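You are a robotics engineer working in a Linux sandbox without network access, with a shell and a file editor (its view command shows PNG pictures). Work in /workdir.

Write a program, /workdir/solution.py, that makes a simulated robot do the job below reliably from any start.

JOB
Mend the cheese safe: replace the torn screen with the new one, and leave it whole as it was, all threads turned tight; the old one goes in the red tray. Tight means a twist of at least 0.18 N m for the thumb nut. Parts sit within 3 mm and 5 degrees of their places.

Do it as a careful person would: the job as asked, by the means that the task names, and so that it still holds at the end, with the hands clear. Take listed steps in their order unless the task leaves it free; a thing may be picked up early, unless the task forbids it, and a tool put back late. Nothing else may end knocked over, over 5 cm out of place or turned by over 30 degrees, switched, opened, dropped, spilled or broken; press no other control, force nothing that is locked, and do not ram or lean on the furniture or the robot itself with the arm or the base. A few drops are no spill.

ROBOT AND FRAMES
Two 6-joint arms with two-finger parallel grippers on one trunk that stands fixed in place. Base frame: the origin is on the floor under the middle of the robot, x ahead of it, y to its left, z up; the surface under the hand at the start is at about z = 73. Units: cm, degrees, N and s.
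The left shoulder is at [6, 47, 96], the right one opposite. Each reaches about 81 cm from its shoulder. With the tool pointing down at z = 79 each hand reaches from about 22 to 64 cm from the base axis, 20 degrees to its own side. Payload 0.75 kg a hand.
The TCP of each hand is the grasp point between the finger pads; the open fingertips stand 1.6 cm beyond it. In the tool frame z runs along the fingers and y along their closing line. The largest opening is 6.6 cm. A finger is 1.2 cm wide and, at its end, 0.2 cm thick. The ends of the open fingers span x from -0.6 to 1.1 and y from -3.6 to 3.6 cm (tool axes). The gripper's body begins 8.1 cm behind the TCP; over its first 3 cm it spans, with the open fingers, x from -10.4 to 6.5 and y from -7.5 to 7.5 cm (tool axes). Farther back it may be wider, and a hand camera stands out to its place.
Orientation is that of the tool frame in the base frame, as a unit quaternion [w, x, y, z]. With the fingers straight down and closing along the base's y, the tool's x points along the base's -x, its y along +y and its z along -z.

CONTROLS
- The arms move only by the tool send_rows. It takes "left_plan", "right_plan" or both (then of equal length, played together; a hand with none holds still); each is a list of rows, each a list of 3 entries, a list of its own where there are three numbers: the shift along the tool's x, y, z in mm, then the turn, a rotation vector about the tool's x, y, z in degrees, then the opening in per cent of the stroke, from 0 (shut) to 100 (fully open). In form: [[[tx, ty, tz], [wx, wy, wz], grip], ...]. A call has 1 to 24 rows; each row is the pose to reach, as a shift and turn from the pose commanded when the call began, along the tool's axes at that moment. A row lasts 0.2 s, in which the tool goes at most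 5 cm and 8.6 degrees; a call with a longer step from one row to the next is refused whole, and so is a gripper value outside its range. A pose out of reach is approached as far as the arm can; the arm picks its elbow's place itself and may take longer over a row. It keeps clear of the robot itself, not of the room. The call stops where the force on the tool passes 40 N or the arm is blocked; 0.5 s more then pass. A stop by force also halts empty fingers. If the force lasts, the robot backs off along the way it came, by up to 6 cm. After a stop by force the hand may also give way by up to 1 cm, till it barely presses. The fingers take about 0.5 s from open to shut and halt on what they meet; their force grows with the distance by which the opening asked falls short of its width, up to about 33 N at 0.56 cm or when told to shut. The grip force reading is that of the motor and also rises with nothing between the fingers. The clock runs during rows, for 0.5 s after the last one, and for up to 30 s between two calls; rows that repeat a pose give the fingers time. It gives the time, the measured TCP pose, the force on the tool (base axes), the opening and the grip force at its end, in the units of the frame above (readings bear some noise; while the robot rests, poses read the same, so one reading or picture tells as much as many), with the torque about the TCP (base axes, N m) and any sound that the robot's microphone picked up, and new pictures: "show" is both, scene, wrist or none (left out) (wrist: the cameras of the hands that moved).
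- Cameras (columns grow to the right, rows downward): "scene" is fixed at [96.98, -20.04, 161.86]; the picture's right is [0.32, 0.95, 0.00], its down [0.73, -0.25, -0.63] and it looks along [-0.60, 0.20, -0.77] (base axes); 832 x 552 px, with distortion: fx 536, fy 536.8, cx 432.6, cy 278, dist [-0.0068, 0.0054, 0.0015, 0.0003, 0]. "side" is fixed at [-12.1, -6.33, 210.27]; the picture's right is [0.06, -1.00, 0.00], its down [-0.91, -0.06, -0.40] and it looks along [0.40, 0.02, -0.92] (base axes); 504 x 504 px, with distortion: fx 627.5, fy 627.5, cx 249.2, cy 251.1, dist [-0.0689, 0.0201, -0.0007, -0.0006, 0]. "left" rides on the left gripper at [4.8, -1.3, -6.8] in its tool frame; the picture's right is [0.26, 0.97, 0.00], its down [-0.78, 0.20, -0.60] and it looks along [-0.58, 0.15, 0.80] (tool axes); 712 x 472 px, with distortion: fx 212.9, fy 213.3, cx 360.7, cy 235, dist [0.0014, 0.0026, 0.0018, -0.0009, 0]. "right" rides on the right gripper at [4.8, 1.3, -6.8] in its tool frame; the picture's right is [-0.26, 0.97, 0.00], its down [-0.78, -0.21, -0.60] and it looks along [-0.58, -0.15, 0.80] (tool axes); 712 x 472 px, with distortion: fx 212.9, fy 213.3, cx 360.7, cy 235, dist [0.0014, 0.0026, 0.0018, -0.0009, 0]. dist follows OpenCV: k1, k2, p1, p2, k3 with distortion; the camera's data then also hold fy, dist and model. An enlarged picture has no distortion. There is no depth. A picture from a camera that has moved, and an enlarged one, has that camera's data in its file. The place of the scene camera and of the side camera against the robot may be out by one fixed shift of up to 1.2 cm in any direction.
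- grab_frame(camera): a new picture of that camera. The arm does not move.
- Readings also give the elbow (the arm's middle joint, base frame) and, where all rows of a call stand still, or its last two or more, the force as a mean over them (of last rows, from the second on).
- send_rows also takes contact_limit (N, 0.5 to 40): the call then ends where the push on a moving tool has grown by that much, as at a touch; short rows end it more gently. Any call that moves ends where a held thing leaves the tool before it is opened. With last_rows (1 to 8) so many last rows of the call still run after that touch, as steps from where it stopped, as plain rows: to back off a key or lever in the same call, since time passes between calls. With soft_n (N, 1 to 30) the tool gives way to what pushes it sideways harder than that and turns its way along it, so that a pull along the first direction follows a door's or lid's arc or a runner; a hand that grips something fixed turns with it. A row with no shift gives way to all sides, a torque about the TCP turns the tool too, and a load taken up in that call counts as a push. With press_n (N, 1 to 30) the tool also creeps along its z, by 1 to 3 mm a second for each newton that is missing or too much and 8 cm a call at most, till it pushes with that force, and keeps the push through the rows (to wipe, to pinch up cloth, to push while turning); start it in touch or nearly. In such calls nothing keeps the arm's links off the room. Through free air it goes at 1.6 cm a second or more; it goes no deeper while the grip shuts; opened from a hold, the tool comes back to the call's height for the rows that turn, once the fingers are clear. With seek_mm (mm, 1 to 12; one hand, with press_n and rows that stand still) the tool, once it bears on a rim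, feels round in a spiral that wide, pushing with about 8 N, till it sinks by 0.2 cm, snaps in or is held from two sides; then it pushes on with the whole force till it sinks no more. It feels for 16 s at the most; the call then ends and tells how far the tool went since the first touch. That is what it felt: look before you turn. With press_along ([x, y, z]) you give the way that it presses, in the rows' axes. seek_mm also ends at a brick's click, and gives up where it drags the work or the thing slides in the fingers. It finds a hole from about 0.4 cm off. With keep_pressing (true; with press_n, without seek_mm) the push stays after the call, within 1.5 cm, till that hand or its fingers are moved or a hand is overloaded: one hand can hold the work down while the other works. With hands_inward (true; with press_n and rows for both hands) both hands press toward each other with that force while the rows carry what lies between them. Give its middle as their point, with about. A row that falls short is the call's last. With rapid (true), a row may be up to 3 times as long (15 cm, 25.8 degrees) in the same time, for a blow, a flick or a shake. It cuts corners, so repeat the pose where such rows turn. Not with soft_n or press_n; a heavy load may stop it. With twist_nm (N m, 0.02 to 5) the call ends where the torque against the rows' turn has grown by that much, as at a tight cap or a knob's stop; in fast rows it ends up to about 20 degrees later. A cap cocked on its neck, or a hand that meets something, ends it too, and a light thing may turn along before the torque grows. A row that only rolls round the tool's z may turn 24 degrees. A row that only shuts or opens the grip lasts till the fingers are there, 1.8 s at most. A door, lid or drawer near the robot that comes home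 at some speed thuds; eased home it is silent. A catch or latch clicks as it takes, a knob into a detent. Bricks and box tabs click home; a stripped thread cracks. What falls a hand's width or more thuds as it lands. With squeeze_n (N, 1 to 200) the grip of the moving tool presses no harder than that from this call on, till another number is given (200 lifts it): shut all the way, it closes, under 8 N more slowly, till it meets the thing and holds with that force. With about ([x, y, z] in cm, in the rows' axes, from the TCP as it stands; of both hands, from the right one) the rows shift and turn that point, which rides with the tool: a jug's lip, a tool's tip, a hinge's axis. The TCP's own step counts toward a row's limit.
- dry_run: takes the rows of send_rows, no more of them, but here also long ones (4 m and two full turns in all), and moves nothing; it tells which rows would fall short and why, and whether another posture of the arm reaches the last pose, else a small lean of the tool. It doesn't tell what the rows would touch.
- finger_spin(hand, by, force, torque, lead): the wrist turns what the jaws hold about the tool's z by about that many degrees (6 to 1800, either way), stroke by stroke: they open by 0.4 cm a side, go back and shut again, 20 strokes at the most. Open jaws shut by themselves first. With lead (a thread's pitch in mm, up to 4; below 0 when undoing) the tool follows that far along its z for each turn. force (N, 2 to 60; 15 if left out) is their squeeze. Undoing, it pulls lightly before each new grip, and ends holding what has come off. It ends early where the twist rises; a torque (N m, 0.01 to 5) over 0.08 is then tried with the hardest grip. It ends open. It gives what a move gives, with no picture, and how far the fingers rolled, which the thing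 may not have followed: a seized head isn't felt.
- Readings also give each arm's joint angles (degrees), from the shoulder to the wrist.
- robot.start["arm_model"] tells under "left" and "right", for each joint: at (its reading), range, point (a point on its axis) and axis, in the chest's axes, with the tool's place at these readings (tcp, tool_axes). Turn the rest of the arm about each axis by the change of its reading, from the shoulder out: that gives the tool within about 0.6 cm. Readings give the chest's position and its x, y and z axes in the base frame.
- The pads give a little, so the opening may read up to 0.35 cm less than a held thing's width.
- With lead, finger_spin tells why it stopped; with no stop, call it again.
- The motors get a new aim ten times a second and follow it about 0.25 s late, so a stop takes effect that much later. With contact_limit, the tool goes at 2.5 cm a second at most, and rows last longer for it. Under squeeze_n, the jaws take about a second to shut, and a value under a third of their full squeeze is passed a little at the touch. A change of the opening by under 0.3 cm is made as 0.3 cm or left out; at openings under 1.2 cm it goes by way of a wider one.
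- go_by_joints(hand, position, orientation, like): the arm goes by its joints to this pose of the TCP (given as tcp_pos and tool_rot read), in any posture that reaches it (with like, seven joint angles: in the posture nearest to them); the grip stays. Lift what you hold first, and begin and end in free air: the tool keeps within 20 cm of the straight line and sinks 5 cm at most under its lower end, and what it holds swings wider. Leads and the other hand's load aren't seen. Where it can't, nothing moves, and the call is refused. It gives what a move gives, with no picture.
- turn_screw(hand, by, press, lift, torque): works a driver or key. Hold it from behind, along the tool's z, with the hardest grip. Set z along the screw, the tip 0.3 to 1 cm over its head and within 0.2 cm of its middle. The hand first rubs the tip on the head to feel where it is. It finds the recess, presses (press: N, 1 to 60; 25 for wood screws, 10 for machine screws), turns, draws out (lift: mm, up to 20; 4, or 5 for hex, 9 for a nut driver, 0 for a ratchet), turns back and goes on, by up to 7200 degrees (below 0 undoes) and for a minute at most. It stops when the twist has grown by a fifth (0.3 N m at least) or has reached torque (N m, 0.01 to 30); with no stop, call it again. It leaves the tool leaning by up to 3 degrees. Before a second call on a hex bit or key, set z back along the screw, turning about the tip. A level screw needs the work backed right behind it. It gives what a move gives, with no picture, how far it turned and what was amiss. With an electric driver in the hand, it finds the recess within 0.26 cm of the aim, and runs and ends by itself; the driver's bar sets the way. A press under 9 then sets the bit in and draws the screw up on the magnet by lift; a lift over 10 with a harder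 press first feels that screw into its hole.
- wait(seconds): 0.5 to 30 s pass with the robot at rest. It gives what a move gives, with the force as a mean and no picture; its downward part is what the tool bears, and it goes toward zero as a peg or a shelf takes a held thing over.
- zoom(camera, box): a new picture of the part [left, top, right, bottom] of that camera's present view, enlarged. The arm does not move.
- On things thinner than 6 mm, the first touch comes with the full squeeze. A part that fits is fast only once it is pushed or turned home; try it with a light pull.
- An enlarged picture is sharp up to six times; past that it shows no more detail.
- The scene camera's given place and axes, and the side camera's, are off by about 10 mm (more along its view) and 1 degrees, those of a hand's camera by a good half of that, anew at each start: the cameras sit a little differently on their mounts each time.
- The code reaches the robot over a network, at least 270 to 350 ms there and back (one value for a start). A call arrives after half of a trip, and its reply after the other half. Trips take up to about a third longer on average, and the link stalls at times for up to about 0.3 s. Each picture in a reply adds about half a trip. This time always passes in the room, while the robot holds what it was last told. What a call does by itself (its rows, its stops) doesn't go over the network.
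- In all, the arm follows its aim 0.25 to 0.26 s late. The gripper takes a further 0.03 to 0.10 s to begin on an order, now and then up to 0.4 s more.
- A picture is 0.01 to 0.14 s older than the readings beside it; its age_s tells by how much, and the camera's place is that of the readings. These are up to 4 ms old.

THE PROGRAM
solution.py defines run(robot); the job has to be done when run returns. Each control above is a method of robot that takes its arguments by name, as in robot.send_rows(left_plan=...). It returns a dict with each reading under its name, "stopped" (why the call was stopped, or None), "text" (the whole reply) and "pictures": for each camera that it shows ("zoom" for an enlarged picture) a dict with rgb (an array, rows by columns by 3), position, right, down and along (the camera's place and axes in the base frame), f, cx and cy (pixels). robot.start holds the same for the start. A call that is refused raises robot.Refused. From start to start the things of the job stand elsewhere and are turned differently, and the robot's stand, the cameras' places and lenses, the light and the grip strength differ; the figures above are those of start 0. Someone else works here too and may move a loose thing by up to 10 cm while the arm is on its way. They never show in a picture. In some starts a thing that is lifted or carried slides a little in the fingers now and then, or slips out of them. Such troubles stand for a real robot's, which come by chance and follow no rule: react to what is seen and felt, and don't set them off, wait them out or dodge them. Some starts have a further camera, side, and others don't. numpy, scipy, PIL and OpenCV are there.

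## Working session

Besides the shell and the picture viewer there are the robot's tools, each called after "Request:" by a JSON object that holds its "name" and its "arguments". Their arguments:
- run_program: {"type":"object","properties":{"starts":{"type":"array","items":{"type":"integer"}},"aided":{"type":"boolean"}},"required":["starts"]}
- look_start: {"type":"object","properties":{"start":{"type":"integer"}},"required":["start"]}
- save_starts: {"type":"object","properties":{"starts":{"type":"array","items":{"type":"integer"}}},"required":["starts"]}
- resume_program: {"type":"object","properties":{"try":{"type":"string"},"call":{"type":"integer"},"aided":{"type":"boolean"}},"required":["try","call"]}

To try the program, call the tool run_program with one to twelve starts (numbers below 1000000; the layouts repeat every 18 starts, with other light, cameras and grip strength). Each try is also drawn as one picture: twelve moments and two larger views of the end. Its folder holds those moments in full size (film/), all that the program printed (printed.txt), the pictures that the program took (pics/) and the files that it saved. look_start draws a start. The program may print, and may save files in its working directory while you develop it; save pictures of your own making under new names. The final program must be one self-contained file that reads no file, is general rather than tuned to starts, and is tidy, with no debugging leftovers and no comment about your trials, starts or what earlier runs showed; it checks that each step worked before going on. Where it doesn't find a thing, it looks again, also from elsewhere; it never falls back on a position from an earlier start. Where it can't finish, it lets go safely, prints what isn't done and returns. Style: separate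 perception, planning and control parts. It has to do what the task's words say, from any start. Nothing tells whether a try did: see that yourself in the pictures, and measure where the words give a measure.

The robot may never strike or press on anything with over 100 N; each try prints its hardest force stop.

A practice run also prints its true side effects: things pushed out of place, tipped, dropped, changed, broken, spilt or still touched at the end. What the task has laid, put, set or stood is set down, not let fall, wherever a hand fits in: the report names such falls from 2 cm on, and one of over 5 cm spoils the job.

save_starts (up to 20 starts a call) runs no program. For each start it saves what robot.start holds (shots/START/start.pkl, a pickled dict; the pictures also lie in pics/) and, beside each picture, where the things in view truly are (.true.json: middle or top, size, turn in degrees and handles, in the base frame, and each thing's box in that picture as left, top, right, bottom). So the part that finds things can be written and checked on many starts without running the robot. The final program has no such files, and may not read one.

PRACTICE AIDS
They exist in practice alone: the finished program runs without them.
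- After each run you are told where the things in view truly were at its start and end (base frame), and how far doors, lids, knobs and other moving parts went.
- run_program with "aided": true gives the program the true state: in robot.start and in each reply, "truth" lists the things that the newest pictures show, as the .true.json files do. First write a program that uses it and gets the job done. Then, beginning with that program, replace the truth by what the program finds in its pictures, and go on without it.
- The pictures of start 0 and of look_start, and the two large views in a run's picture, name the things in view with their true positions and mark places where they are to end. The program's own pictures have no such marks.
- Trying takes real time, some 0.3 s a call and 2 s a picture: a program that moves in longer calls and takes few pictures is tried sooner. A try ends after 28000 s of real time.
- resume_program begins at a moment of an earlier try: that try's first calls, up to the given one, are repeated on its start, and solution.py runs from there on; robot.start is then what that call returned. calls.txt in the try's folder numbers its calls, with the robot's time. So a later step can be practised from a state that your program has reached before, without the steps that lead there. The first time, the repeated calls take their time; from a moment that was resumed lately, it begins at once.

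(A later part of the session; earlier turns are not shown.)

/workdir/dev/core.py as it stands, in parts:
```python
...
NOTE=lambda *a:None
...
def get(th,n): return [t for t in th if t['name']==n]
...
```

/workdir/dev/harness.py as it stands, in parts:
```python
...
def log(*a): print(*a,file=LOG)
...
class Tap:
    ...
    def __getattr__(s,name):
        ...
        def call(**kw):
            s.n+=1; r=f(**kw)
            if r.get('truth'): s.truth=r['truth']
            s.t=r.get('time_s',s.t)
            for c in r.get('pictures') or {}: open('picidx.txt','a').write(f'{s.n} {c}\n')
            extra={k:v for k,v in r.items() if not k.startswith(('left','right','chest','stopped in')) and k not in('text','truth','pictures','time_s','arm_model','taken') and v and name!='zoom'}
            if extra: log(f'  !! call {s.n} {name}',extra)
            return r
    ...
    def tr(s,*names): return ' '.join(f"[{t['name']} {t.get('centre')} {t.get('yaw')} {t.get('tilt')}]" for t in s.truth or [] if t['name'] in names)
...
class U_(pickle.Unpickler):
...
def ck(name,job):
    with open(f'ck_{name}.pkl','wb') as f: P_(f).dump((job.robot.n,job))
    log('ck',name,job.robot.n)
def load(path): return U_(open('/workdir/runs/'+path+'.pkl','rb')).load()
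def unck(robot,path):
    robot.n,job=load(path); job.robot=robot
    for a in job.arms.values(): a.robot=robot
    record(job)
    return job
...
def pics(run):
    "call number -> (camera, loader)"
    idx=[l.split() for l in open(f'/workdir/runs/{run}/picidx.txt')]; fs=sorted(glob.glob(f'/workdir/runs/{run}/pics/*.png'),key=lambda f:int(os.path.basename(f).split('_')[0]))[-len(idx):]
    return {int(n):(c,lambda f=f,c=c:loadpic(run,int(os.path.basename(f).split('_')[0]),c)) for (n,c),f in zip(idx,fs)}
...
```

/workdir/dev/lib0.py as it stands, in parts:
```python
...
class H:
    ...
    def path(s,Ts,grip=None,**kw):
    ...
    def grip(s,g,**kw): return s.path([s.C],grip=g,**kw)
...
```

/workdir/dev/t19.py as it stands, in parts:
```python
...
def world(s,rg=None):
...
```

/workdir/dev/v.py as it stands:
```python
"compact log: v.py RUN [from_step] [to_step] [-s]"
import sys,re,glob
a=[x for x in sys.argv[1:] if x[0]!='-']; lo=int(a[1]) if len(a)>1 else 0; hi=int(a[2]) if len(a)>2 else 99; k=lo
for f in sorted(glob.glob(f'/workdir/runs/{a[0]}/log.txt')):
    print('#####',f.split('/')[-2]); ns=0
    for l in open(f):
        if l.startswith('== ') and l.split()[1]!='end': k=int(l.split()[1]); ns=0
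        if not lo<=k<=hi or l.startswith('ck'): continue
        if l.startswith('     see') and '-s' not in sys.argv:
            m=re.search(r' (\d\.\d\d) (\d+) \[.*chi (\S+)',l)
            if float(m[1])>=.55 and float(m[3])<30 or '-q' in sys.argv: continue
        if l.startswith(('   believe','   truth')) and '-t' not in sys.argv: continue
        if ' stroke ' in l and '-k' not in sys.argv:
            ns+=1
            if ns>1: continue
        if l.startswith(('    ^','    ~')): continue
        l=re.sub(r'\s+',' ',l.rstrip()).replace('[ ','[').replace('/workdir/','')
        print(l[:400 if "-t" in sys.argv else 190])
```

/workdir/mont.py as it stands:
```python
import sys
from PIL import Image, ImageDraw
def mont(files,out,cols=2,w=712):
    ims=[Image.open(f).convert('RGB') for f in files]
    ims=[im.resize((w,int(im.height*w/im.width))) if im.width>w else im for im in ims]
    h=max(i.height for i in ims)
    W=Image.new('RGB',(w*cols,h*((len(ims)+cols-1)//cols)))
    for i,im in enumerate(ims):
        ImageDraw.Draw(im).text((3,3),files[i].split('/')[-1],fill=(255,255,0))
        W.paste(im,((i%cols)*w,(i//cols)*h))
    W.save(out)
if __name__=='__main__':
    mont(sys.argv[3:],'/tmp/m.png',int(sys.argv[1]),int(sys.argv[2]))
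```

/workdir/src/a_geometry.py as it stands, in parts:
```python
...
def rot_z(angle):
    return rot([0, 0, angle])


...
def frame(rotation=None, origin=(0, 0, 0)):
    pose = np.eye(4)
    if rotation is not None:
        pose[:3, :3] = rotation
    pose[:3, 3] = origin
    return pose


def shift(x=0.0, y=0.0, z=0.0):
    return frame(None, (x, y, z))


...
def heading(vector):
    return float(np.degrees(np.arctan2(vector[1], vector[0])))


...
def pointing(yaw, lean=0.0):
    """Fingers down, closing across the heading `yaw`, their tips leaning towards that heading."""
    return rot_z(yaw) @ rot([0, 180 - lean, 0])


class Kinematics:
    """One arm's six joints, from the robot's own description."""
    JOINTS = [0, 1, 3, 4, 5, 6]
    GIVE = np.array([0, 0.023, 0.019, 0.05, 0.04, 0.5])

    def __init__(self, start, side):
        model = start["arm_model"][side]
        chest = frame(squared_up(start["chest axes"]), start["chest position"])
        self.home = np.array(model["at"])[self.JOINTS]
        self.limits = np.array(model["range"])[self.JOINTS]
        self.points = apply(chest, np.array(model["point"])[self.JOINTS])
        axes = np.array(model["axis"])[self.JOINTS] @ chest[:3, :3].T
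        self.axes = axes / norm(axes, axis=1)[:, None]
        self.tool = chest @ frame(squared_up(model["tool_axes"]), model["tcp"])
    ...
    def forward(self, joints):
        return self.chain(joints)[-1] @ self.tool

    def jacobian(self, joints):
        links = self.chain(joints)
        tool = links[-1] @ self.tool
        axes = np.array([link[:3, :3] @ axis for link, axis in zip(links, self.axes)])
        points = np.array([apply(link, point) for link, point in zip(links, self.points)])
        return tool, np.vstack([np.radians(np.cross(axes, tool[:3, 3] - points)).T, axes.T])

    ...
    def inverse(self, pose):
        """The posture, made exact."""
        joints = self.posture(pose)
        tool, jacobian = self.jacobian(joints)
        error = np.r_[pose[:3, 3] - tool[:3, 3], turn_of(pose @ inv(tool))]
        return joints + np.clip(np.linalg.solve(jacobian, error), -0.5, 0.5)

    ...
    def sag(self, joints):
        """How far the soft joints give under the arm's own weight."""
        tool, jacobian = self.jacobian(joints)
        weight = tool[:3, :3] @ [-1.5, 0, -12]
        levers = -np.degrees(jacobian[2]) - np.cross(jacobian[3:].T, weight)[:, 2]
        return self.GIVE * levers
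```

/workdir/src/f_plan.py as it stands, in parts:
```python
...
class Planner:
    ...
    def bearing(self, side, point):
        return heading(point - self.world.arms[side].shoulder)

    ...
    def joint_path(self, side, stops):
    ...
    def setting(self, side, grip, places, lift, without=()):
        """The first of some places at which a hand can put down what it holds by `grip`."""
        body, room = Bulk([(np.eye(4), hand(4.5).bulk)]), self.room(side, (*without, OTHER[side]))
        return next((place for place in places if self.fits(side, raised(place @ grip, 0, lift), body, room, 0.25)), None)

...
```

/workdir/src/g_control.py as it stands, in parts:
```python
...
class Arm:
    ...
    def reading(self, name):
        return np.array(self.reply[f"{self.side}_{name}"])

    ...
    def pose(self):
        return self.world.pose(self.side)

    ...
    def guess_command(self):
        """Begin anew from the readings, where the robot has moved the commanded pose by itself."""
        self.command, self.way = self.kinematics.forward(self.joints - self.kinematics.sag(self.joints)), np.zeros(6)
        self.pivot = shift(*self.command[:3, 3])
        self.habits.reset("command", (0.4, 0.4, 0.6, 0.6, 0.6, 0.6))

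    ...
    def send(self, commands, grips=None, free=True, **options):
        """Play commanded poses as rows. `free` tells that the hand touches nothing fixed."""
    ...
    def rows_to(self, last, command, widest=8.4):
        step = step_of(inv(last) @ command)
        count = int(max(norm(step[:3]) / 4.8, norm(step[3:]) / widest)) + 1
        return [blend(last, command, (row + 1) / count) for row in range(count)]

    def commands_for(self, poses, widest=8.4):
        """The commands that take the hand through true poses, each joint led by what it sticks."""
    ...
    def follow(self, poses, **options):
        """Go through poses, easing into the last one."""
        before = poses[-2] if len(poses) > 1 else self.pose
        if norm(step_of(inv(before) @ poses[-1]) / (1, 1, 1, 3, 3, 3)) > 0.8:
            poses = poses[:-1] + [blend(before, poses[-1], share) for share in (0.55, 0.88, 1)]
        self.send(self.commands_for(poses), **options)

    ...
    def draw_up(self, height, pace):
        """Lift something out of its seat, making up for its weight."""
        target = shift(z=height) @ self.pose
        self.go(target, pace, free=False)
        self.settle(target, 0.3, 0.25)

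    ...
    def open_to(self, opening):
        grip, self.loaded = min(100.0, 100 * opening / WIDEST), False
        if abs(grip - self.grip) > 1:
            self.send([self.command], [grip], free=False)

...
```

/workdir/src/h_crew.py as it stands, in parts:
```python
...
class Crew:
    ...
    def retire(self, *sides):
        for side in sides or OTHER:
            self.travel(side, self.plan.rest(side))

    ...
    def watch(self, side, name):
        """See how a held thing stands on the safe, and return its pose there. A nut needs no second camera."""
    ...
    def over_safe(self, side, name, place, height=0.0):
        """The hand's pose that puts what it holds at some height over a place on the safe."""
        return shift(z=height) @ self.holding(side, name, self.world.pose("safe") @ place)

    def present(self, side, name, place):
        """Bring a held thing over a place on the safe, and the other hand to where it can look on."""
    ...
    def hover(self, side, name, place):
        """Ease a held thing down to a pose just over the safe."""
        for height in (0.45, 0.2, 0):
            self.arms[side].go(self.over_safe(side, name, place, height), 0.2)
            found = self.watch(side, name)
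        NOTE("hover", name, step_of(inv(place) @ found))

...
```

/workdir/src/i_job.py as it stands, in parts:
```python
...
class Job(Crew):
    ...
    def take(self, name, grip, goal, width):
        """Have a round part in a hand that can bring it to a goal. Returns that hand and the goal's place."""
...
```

```bash
cd /workdir; sed -i "s/k not in('text','truth'/k not in('stops so far','text','truth'/" dev/harness.py; sed -i "s/        if l.startswith(('    ^'/        if 'stops so far' in l and 'stopped' not in l: continue\n        if l.startswith(('    ^'/" dev/v.py; python3 dev/v.py 023_start7 7 7 -s -t | head -48 | cut -c1-130; grep "truth" runs/023_start7/log.txt | cut -c1-100
```

```text
##### 023_start7
== 7 put in the new screen n326 t732.0 real 1193
n326 t732.0 hold left 0 [0. 0.03 12.52 124.72 124.72 -5.45]
 see 329 left holder 0.99 82 [-0.16 0.06 -0.03 0.06 0.14 -0.13] chi 0.6
 see 329 left new screen 0.82 141 [0.02 0.05 0.02 -0.03 -0.08 0.13] chi 1.1
 see 331 left holder 1.00 88 [-0.09 0.02 -0.01 0.02 0.06 -0.13] chi 0.3
 see 331 left new screen 0.77 184 [0.01 -0.02 0. 0.02 -0. 0.15] chi 0.3
 see 333 left holder 0.96 90 [-0.03 0.02 0.01 0. 0.01 -0.08] chi 0.1
 see 333 left new screen 0.78 226 [-0.01 -0.06 -0.01 0.11 0.09 0.17] chi 1.5
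n337 t747.7 grasp new screen left 0.59 33.4
 see 338 left new screen 0.91 148 [-0.08 -0.05 -0.01 0.26 0.33 -0.07] chi 0.5
 see 342 left new screen 0.77 213 [0.07 0.02 0.1 -0.05 -0.39 0.1 ] chi 0.7
 see 344 right safe 0.88 448 [-0.05 0.11 -0.12 -0.12 0.2 -0.37] chi 3.5
 see 345 left new screen 0.76 210 [-0.02 -0.02 0.06 -0.09 0.02 -0.04] chi 0.2
 see 345 left safe 0.77 499 [-0.06 -0.02 -0.05 -0.01 -0.08 -0.03] chi 2.5
 see 344 right new screen 0.83 116 [0.01 0.06 -0.21 0.1 0.11 0.05] chi 7.3
 see 348 right safe 0.70 519 [0.08 -0.05 0.04 -0. -0.02 0.29] chi 0.5
 see 349 left new screen 0.75 208 [-0.01 -0.02 0.09 -0.1 -0.02 -0.03] chi 0.4
 see 349 left safe 0.77 500 [0.02 0.04 -0.02 0.05 -0.03 -0.39] chi 6.9
 see 348 right new screen 0.80 142 [-0.03 0.01 -0.07 -0.21 -0.02 -0.23] chi 11.1
 see 350 left new screen 0.77 209 [0.01 0.01 0.03 0.13 -0.07 0.16] chi 0.1
 see 350 left safe 0.80 484 [0. -0.01 -0. -0.03 -0.03 -0.03] chi 1.3
 see 351 right safe 0.67 470 [0. -0. 0.01 0.02 0.01 0.04] chi 0.3
 see 351 right new screen 0.75 110 [-0.02 0.01 -0.07 -0.1 0.08 -0.13] chi 5.6
 see 353 left new screen 0.55 151 [-0.09 0.34 0.07 1.51 0.38 -0.26] chi 6.8
 see 353 left safe 0.75 378 [-0.03 0.04 -0.05 0.06 0.02 0.04] chi 0.5
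 see 354 right safe 0.64 459 [-0.04 0.02 -0.01 -0. 0.02 0.02] chi 0.5
 see 354 right new screen 0.35 62 [-0.07 0.18 -0.14 0.97 0. 0.2 ] chi 17.7
 see 356 left new screen 0.65 171 [0.07 0.43 0.08 2.27 -0.41 -0.16] chi 11.1
 see 356 left safe 0.66 353 [0.06 -0.18 0.06 -0.21 -0.12 -0.29] chi 3.5
 see 357 right safe 0.70 485 [0. 0.04 0.02 -0.01 -0.03 0. ] chi 0.7
 see 357 right new screen 0.37 66 [-0.07 0.05 -0.01 0.19 -0.13 -0.02] chi 9.9
 see 359 left new screen 0.59 147 [-0.07 0.22 0.02 1.24 0.35 -0.06] chi 3.2
 see 359 left safe 0.74 402 [-0.04 -0.1 -0.06 -0.05 -0.03 -0.02] chi 2.0
 see 360 right safe 0.70 475 [0. -0.06 -0.02 0.01 0.05 -0.04] chi 1.0
 see 360 right new screen 0.66 118 [-0.06 0.61 0.01 3.66 0. 0.43] chi 37.1
 see 362 left new screen 0.53 136 [-0.08 0.01 0.07 0.46 0.24 -1.25] chi 1.3
 see 362 left safe 0.76 377 [-0.13 0.03 -0.02 0.02 0.12 0.15] chi 1.4
 see 363 right safe 0.70 492 [-0.01 0. -0.01 0. 0.02 -0.01] chi 0.2
 see 363 right new screen 0.39 77 [-0.08 0.44 -0.07 2.19 0.07 0.56] chi 35.1
n363 t790.2 hover new screen [-0.23 -0.17 0.64 -0.38 0.07 -1.68] visionerr [0.12 -0.73 0.15]
 see 366 left new screen 0.26 73 [0.03 -0.19 0.02 0.25 0.39 0.74] chi 2.0
 see 366 left new screen 0.60 119 [0.13 0.04 -0.01 -0.23 -2.82 1.92] chi 0.6
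 see 366 left safe 0.73 384 [-0.04 0.06 0.01 0.07 0.01 0.03] chi 0.7
 see 367 right safe 0.71 499 [-0. 0.02 -0.02 -0.02 0.02 -0.07] chi 0.4
 see 367 right new screen 0.47 92 [0.04 2.88 0.2 16.73 -0.27 -0.54] chi 53.5
n367 t802.1 coax new screen [0.02 -0.39 0.4 -1.19 -2.72 2. ] [12.5 -19.2 7.1]
n367 t802.1 ends 1 [0.25 -0.18 0.02 -0.22 -0.21 0.82] visionerr [0.3 -1.45 -0.05]
   truth [cheese safe [42.9, 3.6, 81.8] -69.0 0] [new screen [50.7, 31.7, 80.4] -74.0 0] [safe roof 
   truth [cheese safe [42.9, 3.6, 81.8] -69.0 0] [new screen [50.7, 31.7, 80.4] -74.0 0] [safe roof 
   truth [cheese safe [43.4, 3.2, 81.8] -68.0 0] [new screen [50.7, 31.7, 80.4] -74.0 0] [safe roof 
   truth [cheese safe [43.3, 3.4, 81.8] -68.0 0] [new screen [50.7, 31.7, 80.4] -74.0 0] [safe roof 
   truth [cheese safe [43.3, 3.4, 81.8] -68.0 0] [new screen [50.7, 31.7, 80.4] -74.0 0] [safe roof 
   truth [cheese safe [43.2, 3.4, 81.8] -68.0 0] [new screen [50.7, 31.7, 80.4] -74.0 0] [safe roof 
   truth [cheese safe [43.2, 3.4, 81.8] -68.0 0] [new screen [50.7, 31.7, 80.4] -74.0 0] [safe roof Traceback (most recent call last):
  File "/workdir/dev/v.py", line 19, in <module>
    print(l[:400 if "-t" in sys.argv else 190])
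    ~~~~~^^^^^^^^^^^^^^^^^^^^^^^^^^^^^^^^^^^^^^
BrokenPipeError: [Errno 32] Broken pipe
```

```bash
cd /workdir/runs/023_start7; python3 ../../mont.py 3 620 dbg_0350_left.jpg dbg_0351_right.jpg dbg_0353_left.jpg dbg_0354_right.jpg dbg_0360_right.jpg dbg_0367_right.jpg; sed -n 350,353p calls.txt | cut -c1-300
```

```text
350 777.6 s grab_frame
351 778.3 s grab_frame
352 780.2 s send_rows
353 780.5 s grab_frame
```

View /tmp/m.png

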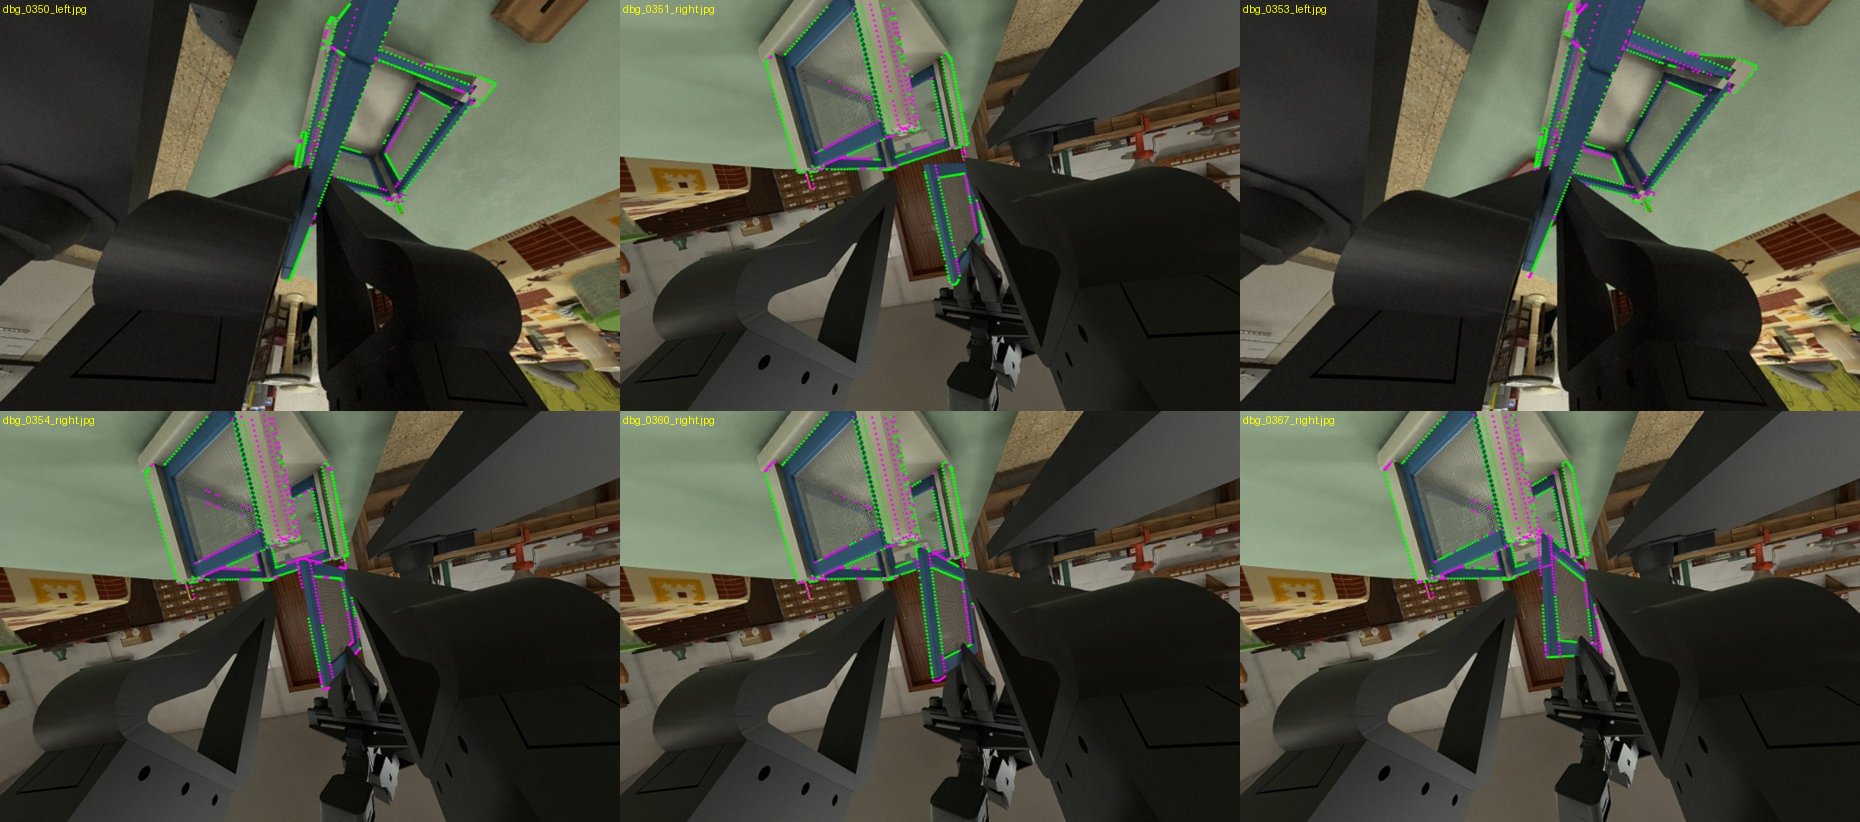

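```bash
cd /workdir; cat > dev/t25.py <<'E'
import sys,os; sys.path.insert(0,'/workdir/dev'); os.chdir('/tmp')
from harness import *
run,lo,hi=sys.argv[1],int(sys.argv[2]),int(sys.argv[3]); names=sys.argv[4:]
f=open(f'/workdir/runs/{run}/ops.pkl','rb'); W=U_(f).load()
while True:
    try: name,a,k,op,n,th=U_(f).load()
    except EOFError: break
    if name=='moved_to' and lo<=n<=hi: print(n,'move',a[0],W.arms[a[0]].forward(a[1])[:3,3],op[a[0]])
    if name=='picture' and lo<=n<=hi:
        print(n,a[0],*[f"[{t['name']} {t.get('centre')} {t.get('yaw')} {t.get('tilt')}]" for t in th if t['name'] in names])
E
python3 dev/t25.py 023_start7 341 368 "new screen" "cheese safe"
```

```text
341 move left [ 35.18   1.98 103.73] 0.59
342 left [cheese safe [43.2, 3.4, 81.8] -68.0 0] [new screen [35.5, 2.0, 97.6] -68.0 1]
343 move right [24.05 -3.47 96.98] 3.99
344 right [cheese safe [43.2, 3.4, 81.8] -68.0 0] [new screen [35.5, 2.0, 97.6] -68.0 1]
345 left [cheese safe [43.2, 3.4, 81.8] -68.0 0] [new screen [35.5, 2.0, 97.6] -68.0 1]
346 move right [ 24.6  -18.94  91.62] 3.99
347 move right [ 36.27 -13.97  93.29] 3.99
348 right [cheese safe [43.2, 3.4, 81.8] -68.0 0] [new screen [35.5, 1.9, 97.6] -68.0 1]
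349 left [cheese safe [43.2, 3.4, 81.8] -68.0 0] [new screen [35.5, 1.9, 97.6] -68.0 1]
350 left [cheese safe [43.2, 3.4, 81.8] -68.0 0] [new screen [35.5, 1.9, 97.6] -68.0 1]
351 right [cheese safe [43.2, 3.4, 81.8] -68.0 0] [new screen [35.5, 1.9, 97.6] -68.0 1]
352 move left [ 35.77   0.77 102.59] 0.59
353 left [cheese safe [43.2, 3.4, 81.8] -68.0 0] [new screen [35.9, 1.2, 96.5] -68.0 5]
354 right [cheese safe [43.2, 3.4, 81.8] -68.0 0] [new screen [35.9, 1.2, 96.5] -68.0 5]
355 move left [ 36.09   0.   102.32] 0.59
356 left [cheese safe [43.2, 3.4, 81.8] -68.0 0] [new screen [36.0, 0.9, 96.0] -68.0 9]
357 right [cheese safe [43.2, 3.4, 81.8] -68.0 0] [new screen [36.0, 0.9, 96.0] -68.0 9]
358 move left [ 36.29   0.01 101.91] 0.59
359 left [cheese safe [43.2, 3.4, 81.8] -68.0 0] [new screen [36.2, 0.9, 95.9] -68.0 10]
360 right [cheese safe [43.2, 3.4, 81.8] -68.0 0] [new screen [36.2, 0.9, 95.9] -68.0 10]
361 move left [ 36.2    0.   101.98] 0.59
362 left [cheese safe [43.2, 3.4, 81.8] -68.0 0] [new screen [36.2, 0.8, 95.9] -68.0 10]
363 right [cheese safe [43.2, 3.4, 81.8] -68.0 0] [new screen [36.2, 0.8, 95.9] -68.0 10]
364 move left [ 36.44  -0.04 101.38] 0.59
365 move left [ 36.34  -0.03 100.97] 0.59
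366 left [cheese safe [43.2, 3.4, 81.8] -68.0 0] [new screen [36.0, 1.4, 95.1] -66.0 19]
367 right [cheese safe [43.2, 3.4, 81.8] -68.0 0] [new screen [36.0, 1.4, 95.1] -66.0 19]
368 move left [ 36.31  -0.11 101.46] 0.59
```

```bash
cd /workdir; python3 dev/v.py 023_start6 3 3 -s -k | tail -26 | cut -c1-150; python3 dev/t25.py 023_start6 205 226 "thumb nut" | cut -c1-150;  python3 dev/v.py 023_start6 11 11 -s | head -14 | cut -c1-150; cd runs/023_start6; python3 ../../mont.py 3 620 dbg_0507_right.jpg dbg_0518_right.jpg dbg_0521_right.jpg
```

```text
 see 190 left safe 0.86 141 [-0.01 0.01 0. -0. 0. 0.04] chi 0.0
 see 190 left second nut 1.00 54 [0.01 -0.01 0.12 -0.02 -0.02 0.02] chi 0.7
n192 t462.9 stroke second nut 0.28 [0.28 0.23 -0. ] -0.18 [3. -2.7 -0.5] 2.48
 see 194 left safe 0.87 139 [0.13 -0.1 0.01 -0.06 -0.07 -0.6 ] chi 1.2
 see 194 left second nut 0.28 17 [-0. 0.01 0.03 0.01 0.01 -0.01] chi 0.2
 see 194 left safe 0.76 152 [0. 0.3 -0. 0. 0. -0.02] chi 0.1
 see 194 left second nut 1.00 55 [0.02 -0.03 0.14 -0.05 -0.06 0.07] chi 1.1
n197 t475.8 stroke second nut 0.38 [0.16 -0.09 -0. ] -0.16 [-1.6 0.7 5.7] 2.49
 see 199 left safe 0.94 149 [-0.12 -0.08 0.03 -0.06 0.02 -0.33] chi 0.7
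 see 199 left second nut 1.00 56 [0.01 -0.02 0.12 -0.03 -0.04 0.05] chi 0.9
n202 t487.9 stroke second nut 0.47 [0.21 -0.08 -0. ] -0.14 [-5.1 6.8 -0.8] 2.49
 see 204 left safe 0.81 150 [0.07 0.1 0.07 -0.02 -0.07 0.16] chi 1.0
 see 204 left second nut 0.68 41 [0.03 -0.03 0.21 0.02 0.01 0. ] chi 3.7
n206 t494.5 grasp second nut left 2.49 32.9
 see 207 left second nut 0.89 41 [-0. -0.06 -0.04 0.16 0.01 0. ] chi 0.3
n211 t505.2 park second nut [42. 29. 72.8]
 see 213 left second nut 0.90 38 [0.01 -0.01 -0.02 0.04 0. -0. ] chi 0.0
 see 215 left second nut 0.94 45 [0.02 0. -0.03 -0.03 0.09 -0. ] chi 0.1
 !! call 217 send_rows {'stopped': 'stopped in row 1 (left hand): the force on the tool passed its limit at 40 N (the readings are from after the stop
n217 t516.0 SETBACK Stopped('the left arm stopped in row 1 (left hand): the force on the tool passed its limit at 40 N (the readings are from after th
n220 t520.8 park second nut [42. 29. 72.8]
 see 222 left second nut 0.00 0 [-0. 0. 0. -0. -0. -0.] chi 0.0
 see 222 left second nut 0.13 8 [-0.47 1.08 -0.22 -1.64 -0.69 -0. ] chi 6.6
 see 224 left second nut 0.37 22 [0.04 0.34 -0.06 -0.61 0.06 -0.01] chi 5.5
 see 224 left second nut 1.00 58 [0.3 0.26 -1.03 0.15 0.84 -0. ] chi 5.4
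 see 227 left second nut 0.93 28 [0.3 0.12 -0.03 0.04 -0. -0.01] chi 1.0
205 move left [31.74 13.11 91.61] 3.99
206 move left [31.68 13.02 91.68] 3.99
207 left [thumb nut [31.7, 12.5, 90.7] 160.0 0] [thumb nut [50.6, -46.7, 73.8] 74.0 0]
208 move left [31.65 13.03 93.3 ] 2.49
209 move left [31.65 13.06 96.15] 2.49
210 move right [45.5  -0.57 93.87] 0.0
211 move right [ 27.76 -36.54 110.55] 0.0
212 move left [41.65 29.6  80.61] 2.49
213 left [thumb nut [41.8, 29.3, 79.6] -179.0 0] [thumb nut [50.6, -46.7, 73.8] 74.0 0]
214 move left [41.67 29.74 75.86] 2.49
215 left [thumb nut [41.8, 29.4, 74.8] -178.0 0] [thumb nut [50.6, -46.7, 73.8] 74.0 0]
216 move left [41.59 29.76 74.79] 2.49
217 move left [41.83 30.16 74.75] 2.49
218 move left [41.72 29.95 74.76] 3.3
219 move right [ 27.7  -36.58 110.44] 0.0
220 move left [41.51 29.75 78.58] 3.23
221 move left [41.55 29.16 80.75] 4.63
222 left [thumb nut [41.8, 29.6, 73.8] -178.0 0] [thumb nut [50.6, -46.7, 73.8] 74.0 0]
223 move left [41.45 29.51 75.92] 4.63
224 left [thumb nut [41.8, 29.6, 73.8] -178.0 0] [thumb nut [50.6, -46.7, 73.8] 74.0 0]
225 move left [41.42 29.27 75.38] 4.63
226 move left [41.41 29.17 81.37] 4.63
##### 023_start6
== 11 put the first nut back n503 t1069.8 real 1600
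n503 t1069.8 take first nut right -50.1 24
 see 507 right first nut 0.47 14 [0.13 0.01 0.03 0.02 -0.08 0.03] chi 0.3
 see 507 right first nut 0.47 14 [0.14 0.01 0.01 0. -0.02 0. ] chi 0.0
n507 t1078.6 SETBACK Moved('the first nut is not where it was')
 see 516 right first nut 1.00 27 [0.19 0.08 -0.13 -0.07 -0.76 0. ] chi 0.1
 see 518 right first nut 0.97 28 [-0.07 -0.02 -0.07 0.47 -0.03 -0.01] chi 0.4
n518 t1095.8 found first nut [50.09 -47.16 72.64 -0.32 -1.02 -90. ]
n518 t1095.8 take first nut right -50.21 24
 see 521 right first nut 0.44 11 [-0.04 0. 0.01 0.13 0.14 -0. ] chi 0.1
 see 521 right first nut 0.48 12 [-0.06 -0. 0.03 0.64 0.2 -0. ] chi 0.0
n521 t1103.5 SETBACK Moved('the first nut is not where it was')
 see 530 right first nut 0.96 27 [0.14 0.02 -0.02 -0.05 -0.81 0. ] chi 0.0
```

View /tmp/m.png

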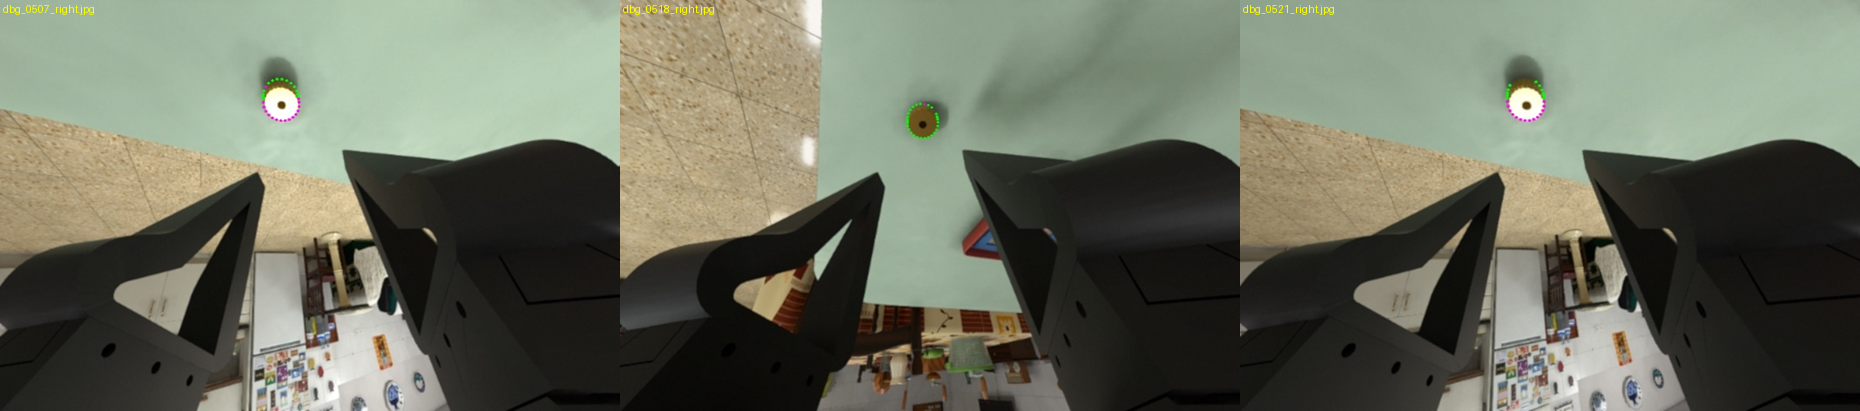

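```bash
cd /workdir; cat > dev/ex.py <<'E'
from harness import *
def run(robot):
    job=Job(Tap(robot)); data=[]; rnd=np.random.default_rng(1)
    for side,sg in (('left',1),('right',-1)):
        arm=job.arms[side]; arm.open_to(0)
        for k,(p,yaw,lean) in enumerate([((40,30,95),-20,0),((50,20,97),-30,20),((35,45,98),0,30)]):
            base=frame(pointing(yaw*sg,lean),(p[0],p[1]*sg,p[2]))
            arm.follow(job.plan.joint_path(side,[arm.pose,base]))
            q0=arm.kinematics.inverse(arm.command)
            for i in range(14):
                q=q0+rnd.uniform(-1,1,6)*[.5,1.2,1,.6,.6,.8]
                c=arm.kinematics.forward(q); arm.send(arm.rows_to(arm.command,c)+[c]*2,free=False)
                data.append((side,k,q,arm.joints,arm.reading('force'),arm.reading('wrist_torque'),arm.kinematics.jacobian(arm.joints)[1]))
        job.retire(side)
    pickle.dump(data,open('k.pkl','wb'))
E
cat > solution.py <<'E'
import sys; sys.path.insert(0,'/workdir/dev')
from ex import run
E
python3 - <<'E'
import sys; sys.path.insert(0,'/workdir/dev')
import os; os.chdir('/tmp')
from harness import *
p=pics('023_start6')[507][1]()['rgb']; print(p[112:124:3,306:345:6].tolist())
for s in range(9):
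    try: print(s,load(f'023_start{s}/ck_1')[1].world.gains)
    except Exception as e: print(e)
E
```

```text
[[[255, 255, 220], [255, 255, 237], [255, 255, 242], [255, 255, 243], [255, 255, 241], [255, 255, 234], [134, 128, 89]], [[255, 255, 231], [255, 255, 246], [255, 255, 243], [250, 245, 222], [254, 254, 248], [255, 255, 247], [153, 144, 100]], [[255, 255, 240], [254, 254, 250], [229, 220, 192], [79, 57, 7], [255, 255, 251], [255, 255, 254], [201, 193, 157]], [[255, 255, 243], [254, 254, 254], [210, 201, 174], [88, 63, 1], [255, 255, 247], [255, 255, 255], [203, 197, 159]]]
0 {'left': array([1.02, 1.01, 1.03]), 'right': array([1.01, 0.99, 1.03]), 'side': array([1.06, 1.06, 1.1 ]), 'scene': array([1.  , 1.02, 1.04])}
1 {'left': array([1.08, 1.14, 1.21]), 'right': array([0.92, 1.01, 1.11]), 'side': array([1.18, 1.2 , 1.28]), 'scene': array([1.23, 1.26, 1.32])}
2 {'right': array([0.95, 1.01, 1.07]), 'left': array([0.85, 0.88, 0.94]), 'scene': array([1.08, 1.06, 1.1 ]), 'side': array([1.  , 1.01, 1.04])}
3 {'right': array([0.86, 0.87, 0.97]), 'left': array([0.86, 0.99, 1.16]), 'scene': array([0.82, 0.83, 0.91]), 'side': array([0.79, 0.83, 0.94])}
4 {'left': array([0.93, 0.93, 1.01]), 'right': array([0.79, 0.79, 0.85]), 'side': array([0.94, 0.94, 1.02]), 'scene': array([0.89, 0.91, 0.99])}
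5 {'left': array([0.94, 0.97, 1.09]), 'right': array([0.78, 0.78, 0.78]), 'side': array([0.91, 0.94, 1.08]), 'scene': array([0.86, 0.9 , 1.04])}
6 {'left': array([1.04, 1.01, 1.08]), 'right': array([1.02, 1.05, 1.16]), 'scene': array([1.08, 1.12, 1.22]), 'side': array([1.01, 1.06, 1.18])}
7 {'left': array([1.16, 1.2 , 1.4 ]), 'right': array([1.04, 1.05, 1.22]), 'side': array([1.08, 1.14, 1.33]), 'scene': array([0.97, 0.99, 1.13])}
8 {'right': array([0.84, 0.92, 1.06]), 'left': array([0.78, 0.8 , 0.86]), 'side': array([0.88, 0.88, 0.93]), 'scene': array([0.87, 0.89, 0.97])}
```

Request:
{"name": "run_program", "arguments": {"starts": [0], "aided": true}}

```text
start 0: the program ran to its end; ended at 150 s after 94 calls; force stops 0; side effects: none; picture: runs/024_start0/film.png
truly, at the start (base frame, cm): cheese safe middle [45.0, 12.9, 81.8], turned -84.0 degrees; new screen middle [61.1, 23.0, 80.4], turned -96.0 degrees; fly screen middle [45.7, 5.5, 81.6], turned 6.0 degrees; fly screen middle [52.3, 13.6, 81.6], turned -84.0 degrees; fly screen middle [44.2, 20.2, 81.6], turned 6.0 degrees; safe roof middle [45.0, 12.9, 90.2], turned -84.0 degrees; thumb nut middle [36.4, 19.7, 90.0], turned -84.0 degrees; thumb nut middle [53.5, 6.0, 90.0], turned -84.0 degrees; torn screen middle [37.6, 12.1, 81.6], turned -84.0 degrees; scrap tray top [55.4, -27.1, 73.4], turned 88.0 degrees; screen holder middle [61.1, 23.0, 74.5], turned -96.0 degrees; red tray middle [55.4, -27.1, 74.2], turned 88.0 degrees
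truly, at the end (base frame, cm): cheese safe middle [45.0, 12.9, 81.8], turned -84.0 degrees; new screen middle [61.1, 23.0, 80.4], turned -96.0 degrees; fly screen middle [45.7, 5.5, 81.6], turned 6.0 degrees; fly screen middle [52.3, 13.6, 81.6], turned -84.0 degrees; fly screen middle [44.2, 20.2, 81.6], turned 6.0 degrees; safe roof middle [45.0, 12.9, 90.2], turned -84.0 degrees; thumb nut middle [36.4, 19.7, 90.0], turned -84.0 degrees; thumb nut middle [53.5, 6.0, 90.0], turned -84.0 degrees; torn screen middle [37.6, 12.1, 81.6], turned -84.0 degrees; scrap tray top [55.4, -27.1, 73.4], turned 88.0 degrees
```

```bash
cd /workdir; python3 - <<'E'
import pickle,numpy as np
np.set_printoptions(precision=2,suppress=True,linewidth=200)
D=pickle.load(open('runs/024_start0/k.pkl','rb'))
for side in('left','right'):
  for k in range(3):
    d=[x for x in D if x[0]==side and x[1]==k]
    e=np.array([x[2]-x[3] for x in d])
    tau=np.array([np.degrees(x[6][:3]).T@x[4]/100+x[6][3:].T@x[5] for x in d])
    print(side,k,'K Nm/deg',np.array([np.polyfit(e[:,j],tau[:,j],1)[0] for j in range(6)]),'corr',np.array([np.corrcoef(e[:,j],tau[:,j])[0,1] for j in range(6)]),'sd e',e.std(0),'mean tau',tau.mean(0), e.mean(0))
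E
```

```text
left 0 K Nm/deg [-1.16 -0.73 -6.69 -0.54 -3.23 -0.25] corr [-0.71 -0.42 -0.79 -0.43 -0.43 -0.73] sd e [0.19 0.48 0.27 0.14 0.19 0.25] mean tau [-0.02  0.18 -0.19  0.02 -0.26  0.04] [-0.14 -0.97 -0.46 -0.09 -0.15 -0.23]
left 1 K Nm/deg [-0.68 -1.94 -5.25 -0.14 -3.27 -0.32] corr [-0.43 -0.68 -0.78 -0.13 -0.6  -0.8 ] sd e [0.2  0.5  0.29 0.15 0.2  0.27] mean tau [ 0.05  0.19 -0.1   0.02 -0.12  0.01] [-0.03 -1.23 -0.73 -0.06 -0.02 -0.21]
left 2 K Nm/deg [-0.8  -0.95 -5.34 -0.45 -3.88 -0.07] corr [-0.6  -0.36 -0.89 -0.46 -0.7  -0.34] sd e [0.24 0.3  0.33 0.19 0.16 0.33] mean tau [ 0.05  0.01 -0.46  0.01 -0.28 -0.  ] [-0.08 -0.62 -0.71 -0.11  0.13  0.03]
right 0 K Nm/deg [-0.98 -0.97 -4.23 -0.   -1.55 -0.16] corr [-0.78 -0.42 -0.8  -0.   -0.25 -0.5 ] sd e [0.26 0.46 0.38 0.18 0.18 0.3 ] mean tau [ 0.02  0.45 -0.2   0.   -0.38 -0.01] [ 0.2  -1.09 -0.76 -0.09  0.26  0.24]
right 1 K Nm/deg [-1.24  0.52 -6.32 -0.27 -1.5  -0.14] corr [-0.84  0.34 -0.9  -0.38 -0.17 -0.51] sd e [0.22 0.45 0.33 0.17 0.17 0.26] mean tau [ 0.02  0.65  0.3   0.02 -0.01  0.02] [ 0.06 -1.12 -0.92 -0.17  0.14  0.15]
right 2 K Nm/deg [-0.45 -1.35 -5.27 -0.57 -2.52  0.01] corr [-0.2  -0.43 -0.94 -0.77 -0.48  0.05] sd e [0.18 0.27 0.34 0.32 0.16 0.38] mean tau [-0.09  0.01 -0.31 -0.04 -0.14  0.01] [ 0.47 -0.49 -0.65 -0.48 -0.13  0.7 ]
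```

```bash
cd /workdir; python3 - <<'E'
import re
p='src/a_geometry.py'; s=open(p).read()
s=s.replace('''    GIVE = np.array([0, 0.023, 0.019, 0.05, 0.04, 0.5])
''','''    GIVE = np.array([0, 0.023, 0.019, 0.05, 0.04, 0.5])
    SOFTNESS = np.array([1, 1, 1.5, 5, 5, 5])
''')
s=s.replace('''        return self.GIVE * levers
''','''        return self.GIVE * levers

    def skid(self, joints, point):
        """How far a point that rides with the tool gives way sideways for each cm that it is pushed up."""
        tool, jacobian = self.jacobian(joints)
        rates = jacobian[:3] + np.radians(np.cross(jacobian[3:].T, point - tool[:3, 3])).T
        give = rates @ (self.SOFTNESS * rates[2])
        return give * (1, 1, 0) / give[2]
''')
open(p,'w').write(s)
E
cat > dev/ex.py <<'E'
from harness import *
def trial(job,side,name,mouth,kind,rnd):
    self=job; world=job.world; arm=job.arms[side]
    self.hover(side,name,shift(z=.3)@mouth)
    off=shift(*rnd.normal(0,.05,2))
    if kind=='seek':
        try:
            arm.send([arm.command]*2,free=False,press_n=8,seek_mm=4,press_along=(arm.pose[:3,:3].T@(0,0,-1)).tolist())
        except Stopped as e: log('stopped',e)
        log(arm.reply['text'][:300].split('time_s')[0]); arm.guess_command()
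    else:
        depth,amp=kind
        skid=world.pose('safe')[:3,:3].T@arm.kinematics.skid(arm.joints,world.pose(name)[:3,3])
        rows=np.arange(72); swell=amp*np.sin(rows*np.pi/36); z=np.interp(rows,[0,16,71],[.2,-depth/2,-depth])
        places=[shift(*(skid*min(h,0)+(a*np.sin(r*np.pi/4.2),a*np.cos(r*np.pi/4.2),h)))@off@mouth for r,a,h in zip(rows,swell,z)]
        arm.send(arm.commands_for([self.over_safe(side,name,p) for p in places]),free=False); log('skid',skid)
    found=self.watch(side,name)
    NOTE('ends',kind,found[:3,3]-mouth[:3,3],arm.reading('force'),job.robot.tr('cheese safe'))
    arm.draw_up(1.0-(found[2,3]-mouth[2,3]),.3); self.watch(side,name)
def run(robot):
    job=unck(Tap(robot),'023_start4/ck_11'); self=job; world=self.world; nut='first nut'; stud=nut+' stud'
    def goal(side, grip):
        top = world.pose(stud)[:3, 3] + (0, 0, THREAD)
        yaws = self.plan.bearing(side, top) - heading(-grip[:3, 0]) + np.array([0, -20, 20, -40, 40])
        return self.plan.setting(side, grip, [frame(rot_z(yaw), top) for yaw in yaws], 2.5, [nut, stud])
    side, place = self.take(nut, nut_grip, goal, NUT_WIDTH)
    seat = frame((inv(world.pose("safe")) @ place)[:3, :3], self.studs[nut][:3, 3] + (0, 0, THREAD))
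    mouth=shift(z=STUD_TOP - ROOF_TOP - THREAD) @ seat
    self.present(side,nut,mouth); rnd=np.random.default_rng(0)
    job.x=side,mouth; ck('presented',job)
    for k in range(5):
        for kind in ((.4,.25),(.4,.15),'seek'): trial(job,side,nut,mouth,kind,rnd)
E
grep "ck 11" runs/023_start4/log.txt
```

```text
ck 11 508
```

Request:
{"name": "resume_program", "arguments": {"try": "023_start4", "call": 508, "aided": true}}

```text
start 4: the program ran to its end; ended at 1542 s after 208 calls; force stops 0; side effects: safe nut is still touched; picture: runs/025_start4/film.png
truly, at the start (base frame, cm): cheese safe middle [40.3, 8.0, 81.8], turned -96.0 degrees; new screen middle [56.4, 15.2, 80.4], turned -88.0 degrees; fly screen middle [39.5, 0.6, 81.6], turned -6.0 degrees; fly screen middle [47.7, 7.2, 81.6], turned -96.0 degrees; fly screen middle [41.1, 15.4, 81.6], turned -6.0 degrees; safe roof middle [40.3, 8.0, 90.2], turned -96.0 degrees; thumb nut middle [33.5, 16.6, 90.0], turned -96.0 degrees; thumb nut middle [47.1, -0.6, 90.0], turned -96.0 degrees; torn screen middle [33.0, 8.8, 81.6], turned -96.0 degrees; scrap tray top [53.0, -28.4, 73.4], turned -106.0 degrees; red tray middle [53.0, -28.4, 74.2], turned -106.0 degrees; screen holder middle [56.4, 15.2, 74.5], turned -88.0 degrees
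truly, at the end (base frame, cm): cheese safe middle [41.1, 5.8, 81.8], turned -109.0 degrees; new screen middle [34.2, 8.2, 81.6], turned -109.0 degrees; fly screen middle [38.8, -1.2, 81.6], turned -19.0 degrees; fly screen middle [48.1, 3.4, 81.6], turned -109.0 degrees; fly screen middle [43.5, 12.8, 81.6], turned -19.0 degrees; safe roof middle [41.1, 5.8, 90.2], turned -109.0 degrees; thumb nut middle [36.3, 15.6, 90.0], turned 86.0 degrees; thumb nut middle [46.5, -3.8, 92.7], turned 81.0 degrees; torn screen middle [53.3, -28.5, 73.7], turned 165.0 degrees; scrap tray top [53.6, -28.3, 73.4], turned -106.0 degrees; screen holder middle [56.4, 15.1, 74.5], turned -88.0 degrees; red tray middle [53.6, -28.3, 74.2], turned -106.0 degrees
```

```bash
cd /workdir; grep -v "^     see" runs/025_start4/log.txt | sed 's/  */ /g' | cut -c1-220 | head -70
```

```text
n508 t1117.5 take first nut right -27.62 18
n519 t1135.4 grasp first nut right 2.45 33.2
ck presented 529
n535 t1158.0 hover first nut [ 0.08 -0.09 0.13 0.19 -0.24 0.14] visionerr [ 0.07 -0.03 -0.07]
skid [0.21 0.32 0. ]
n548 t1185.4 hover first nut [-0.14 -0.07 -0.07 0.12 0.31 -0.03] visionerr [ 0.12 -0.07 -0.07]
skid [0.21 0.32 0. ]
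n563 t1214.6 hover first nut [ 0.07 -0.1 0.09 -0.01 -0.05 -0.03] visionerr [ 0.08 -0.05 -0.11]
 !! call 564 send_rows {'stopped': 'stopped in row 2 (right hand): it sank and bears again, or is held from two sides; the commanded pose is now the measured one', 'the right tool went since the first touch': [0.3, 0.06,
stopped the right arm stopped in row 2 (right hand): it sank and bears again, or is held from two sides; the commanded pose is now the measured one

n574 t1231.7 hover first nut [-0.14 0.07 -0.39 0.23 0.38 -0.13] visionerr [ 0.07 0.07 -0.09]
skid [0.21 0.32 0. ]
n586 t1257.8 hover first nut [-0.01 -0.06 -0.09 0.08 0.3 0.03] visionerr [ 0.14 0.08 -0.09]
skid [0.21 0.32 0. ]
n598 t1283.8 hover first nut [-0.13 -0.06 -0.31 0.02 0.31 -0.14] visionerr [ 0.15 0.09 -0.11]
 !! call 599 send_rows {'the right tool went since the first touch': [0.17, -1.17, -0.07]}

n612 t1312.8 hover first nut [-0.45 0.37 -0.3 -0.11 0.81 0.17] visionerr [ 0.01 -0.01 -0.1 ]
skid [0.2 0.36 0. ]
n625 t1340.6 hover first nut [-0.23 0.42 -0.38 0.08 0.37 0.25] visionerr [ 0.04 0.06 -0.08]
skid [0.2 0.36 0. ]
n639 t1368.7 hover first nut [ 0.12 0.13 0.19 -0.11 -0.28 0.25] visionerr [ 0.09 -0.04 -0.11]
 !! call 640 send_rows {'stopped': 'stopped in row 2 (right hand): it sank and bears again, or is held from two sides; the commanded pose is now the measured one', 'the right tool went since the first touch': [-0.3, -0.5
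stopped the right arm stopped in row 2 (right hand): it sank and bears again, or is held from two sides; the commanded pose is now the measured one

n649 t1389.5 hover first nut [-0. -0.14 -0.04 -0.18 0.06 -0.17] visionerr [ 0.18 0.07 -0.14]
skid [0.19 0.35 0. ]
n661 t1415.3 hover first nut [-0.12 -0.02 -0.34 -0.11 0.16 -0.05] visionerr [ 0.11 0.07 -0.14]
skid [0.19 0.37 0. ]
n673 t1441.9 hover first nut [-0.05 0.11 0.03 0.01 0.1 0.01] visionerr [ 0.18 0.11 -0.17]
 !! call 674 send_rows {'stopped': 'stopped in row 2 (right hand): it sank and bears again, or is held from two sides; the commanded pose is now the measured one', 'the right tool went since the first touch': [-0.14, -0.
stopped the right arm stopped in row 2 (right hand): it sank and bears again, or is held from two sides; the commanded pose is now the measured one

n684 t1462.7 hover first nut [-0.03 -0.07 -0.14 -0.21 0.02 -0.03] visionerr [ 0.22 0.03 -0.14]
skid [0.18 0.37 0. ]
n696 t1488.6 hover first nut [-0.03 0.06 -0.08 -0.02 0.06 0.13] visionerr [ 0.15 -0.01 -0.18]
skid [0.17 0.38 0. ]
n708 t1514.6 hover first nut [ 0.02 -0.02 0.04 0.24 -0.11 -0.04] visionerr [ 0.23 0.05 -0.16]
 !! call 709 send_rows {'the right tool went since the first touch': [0.13, 0.01, -0.28]}
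```

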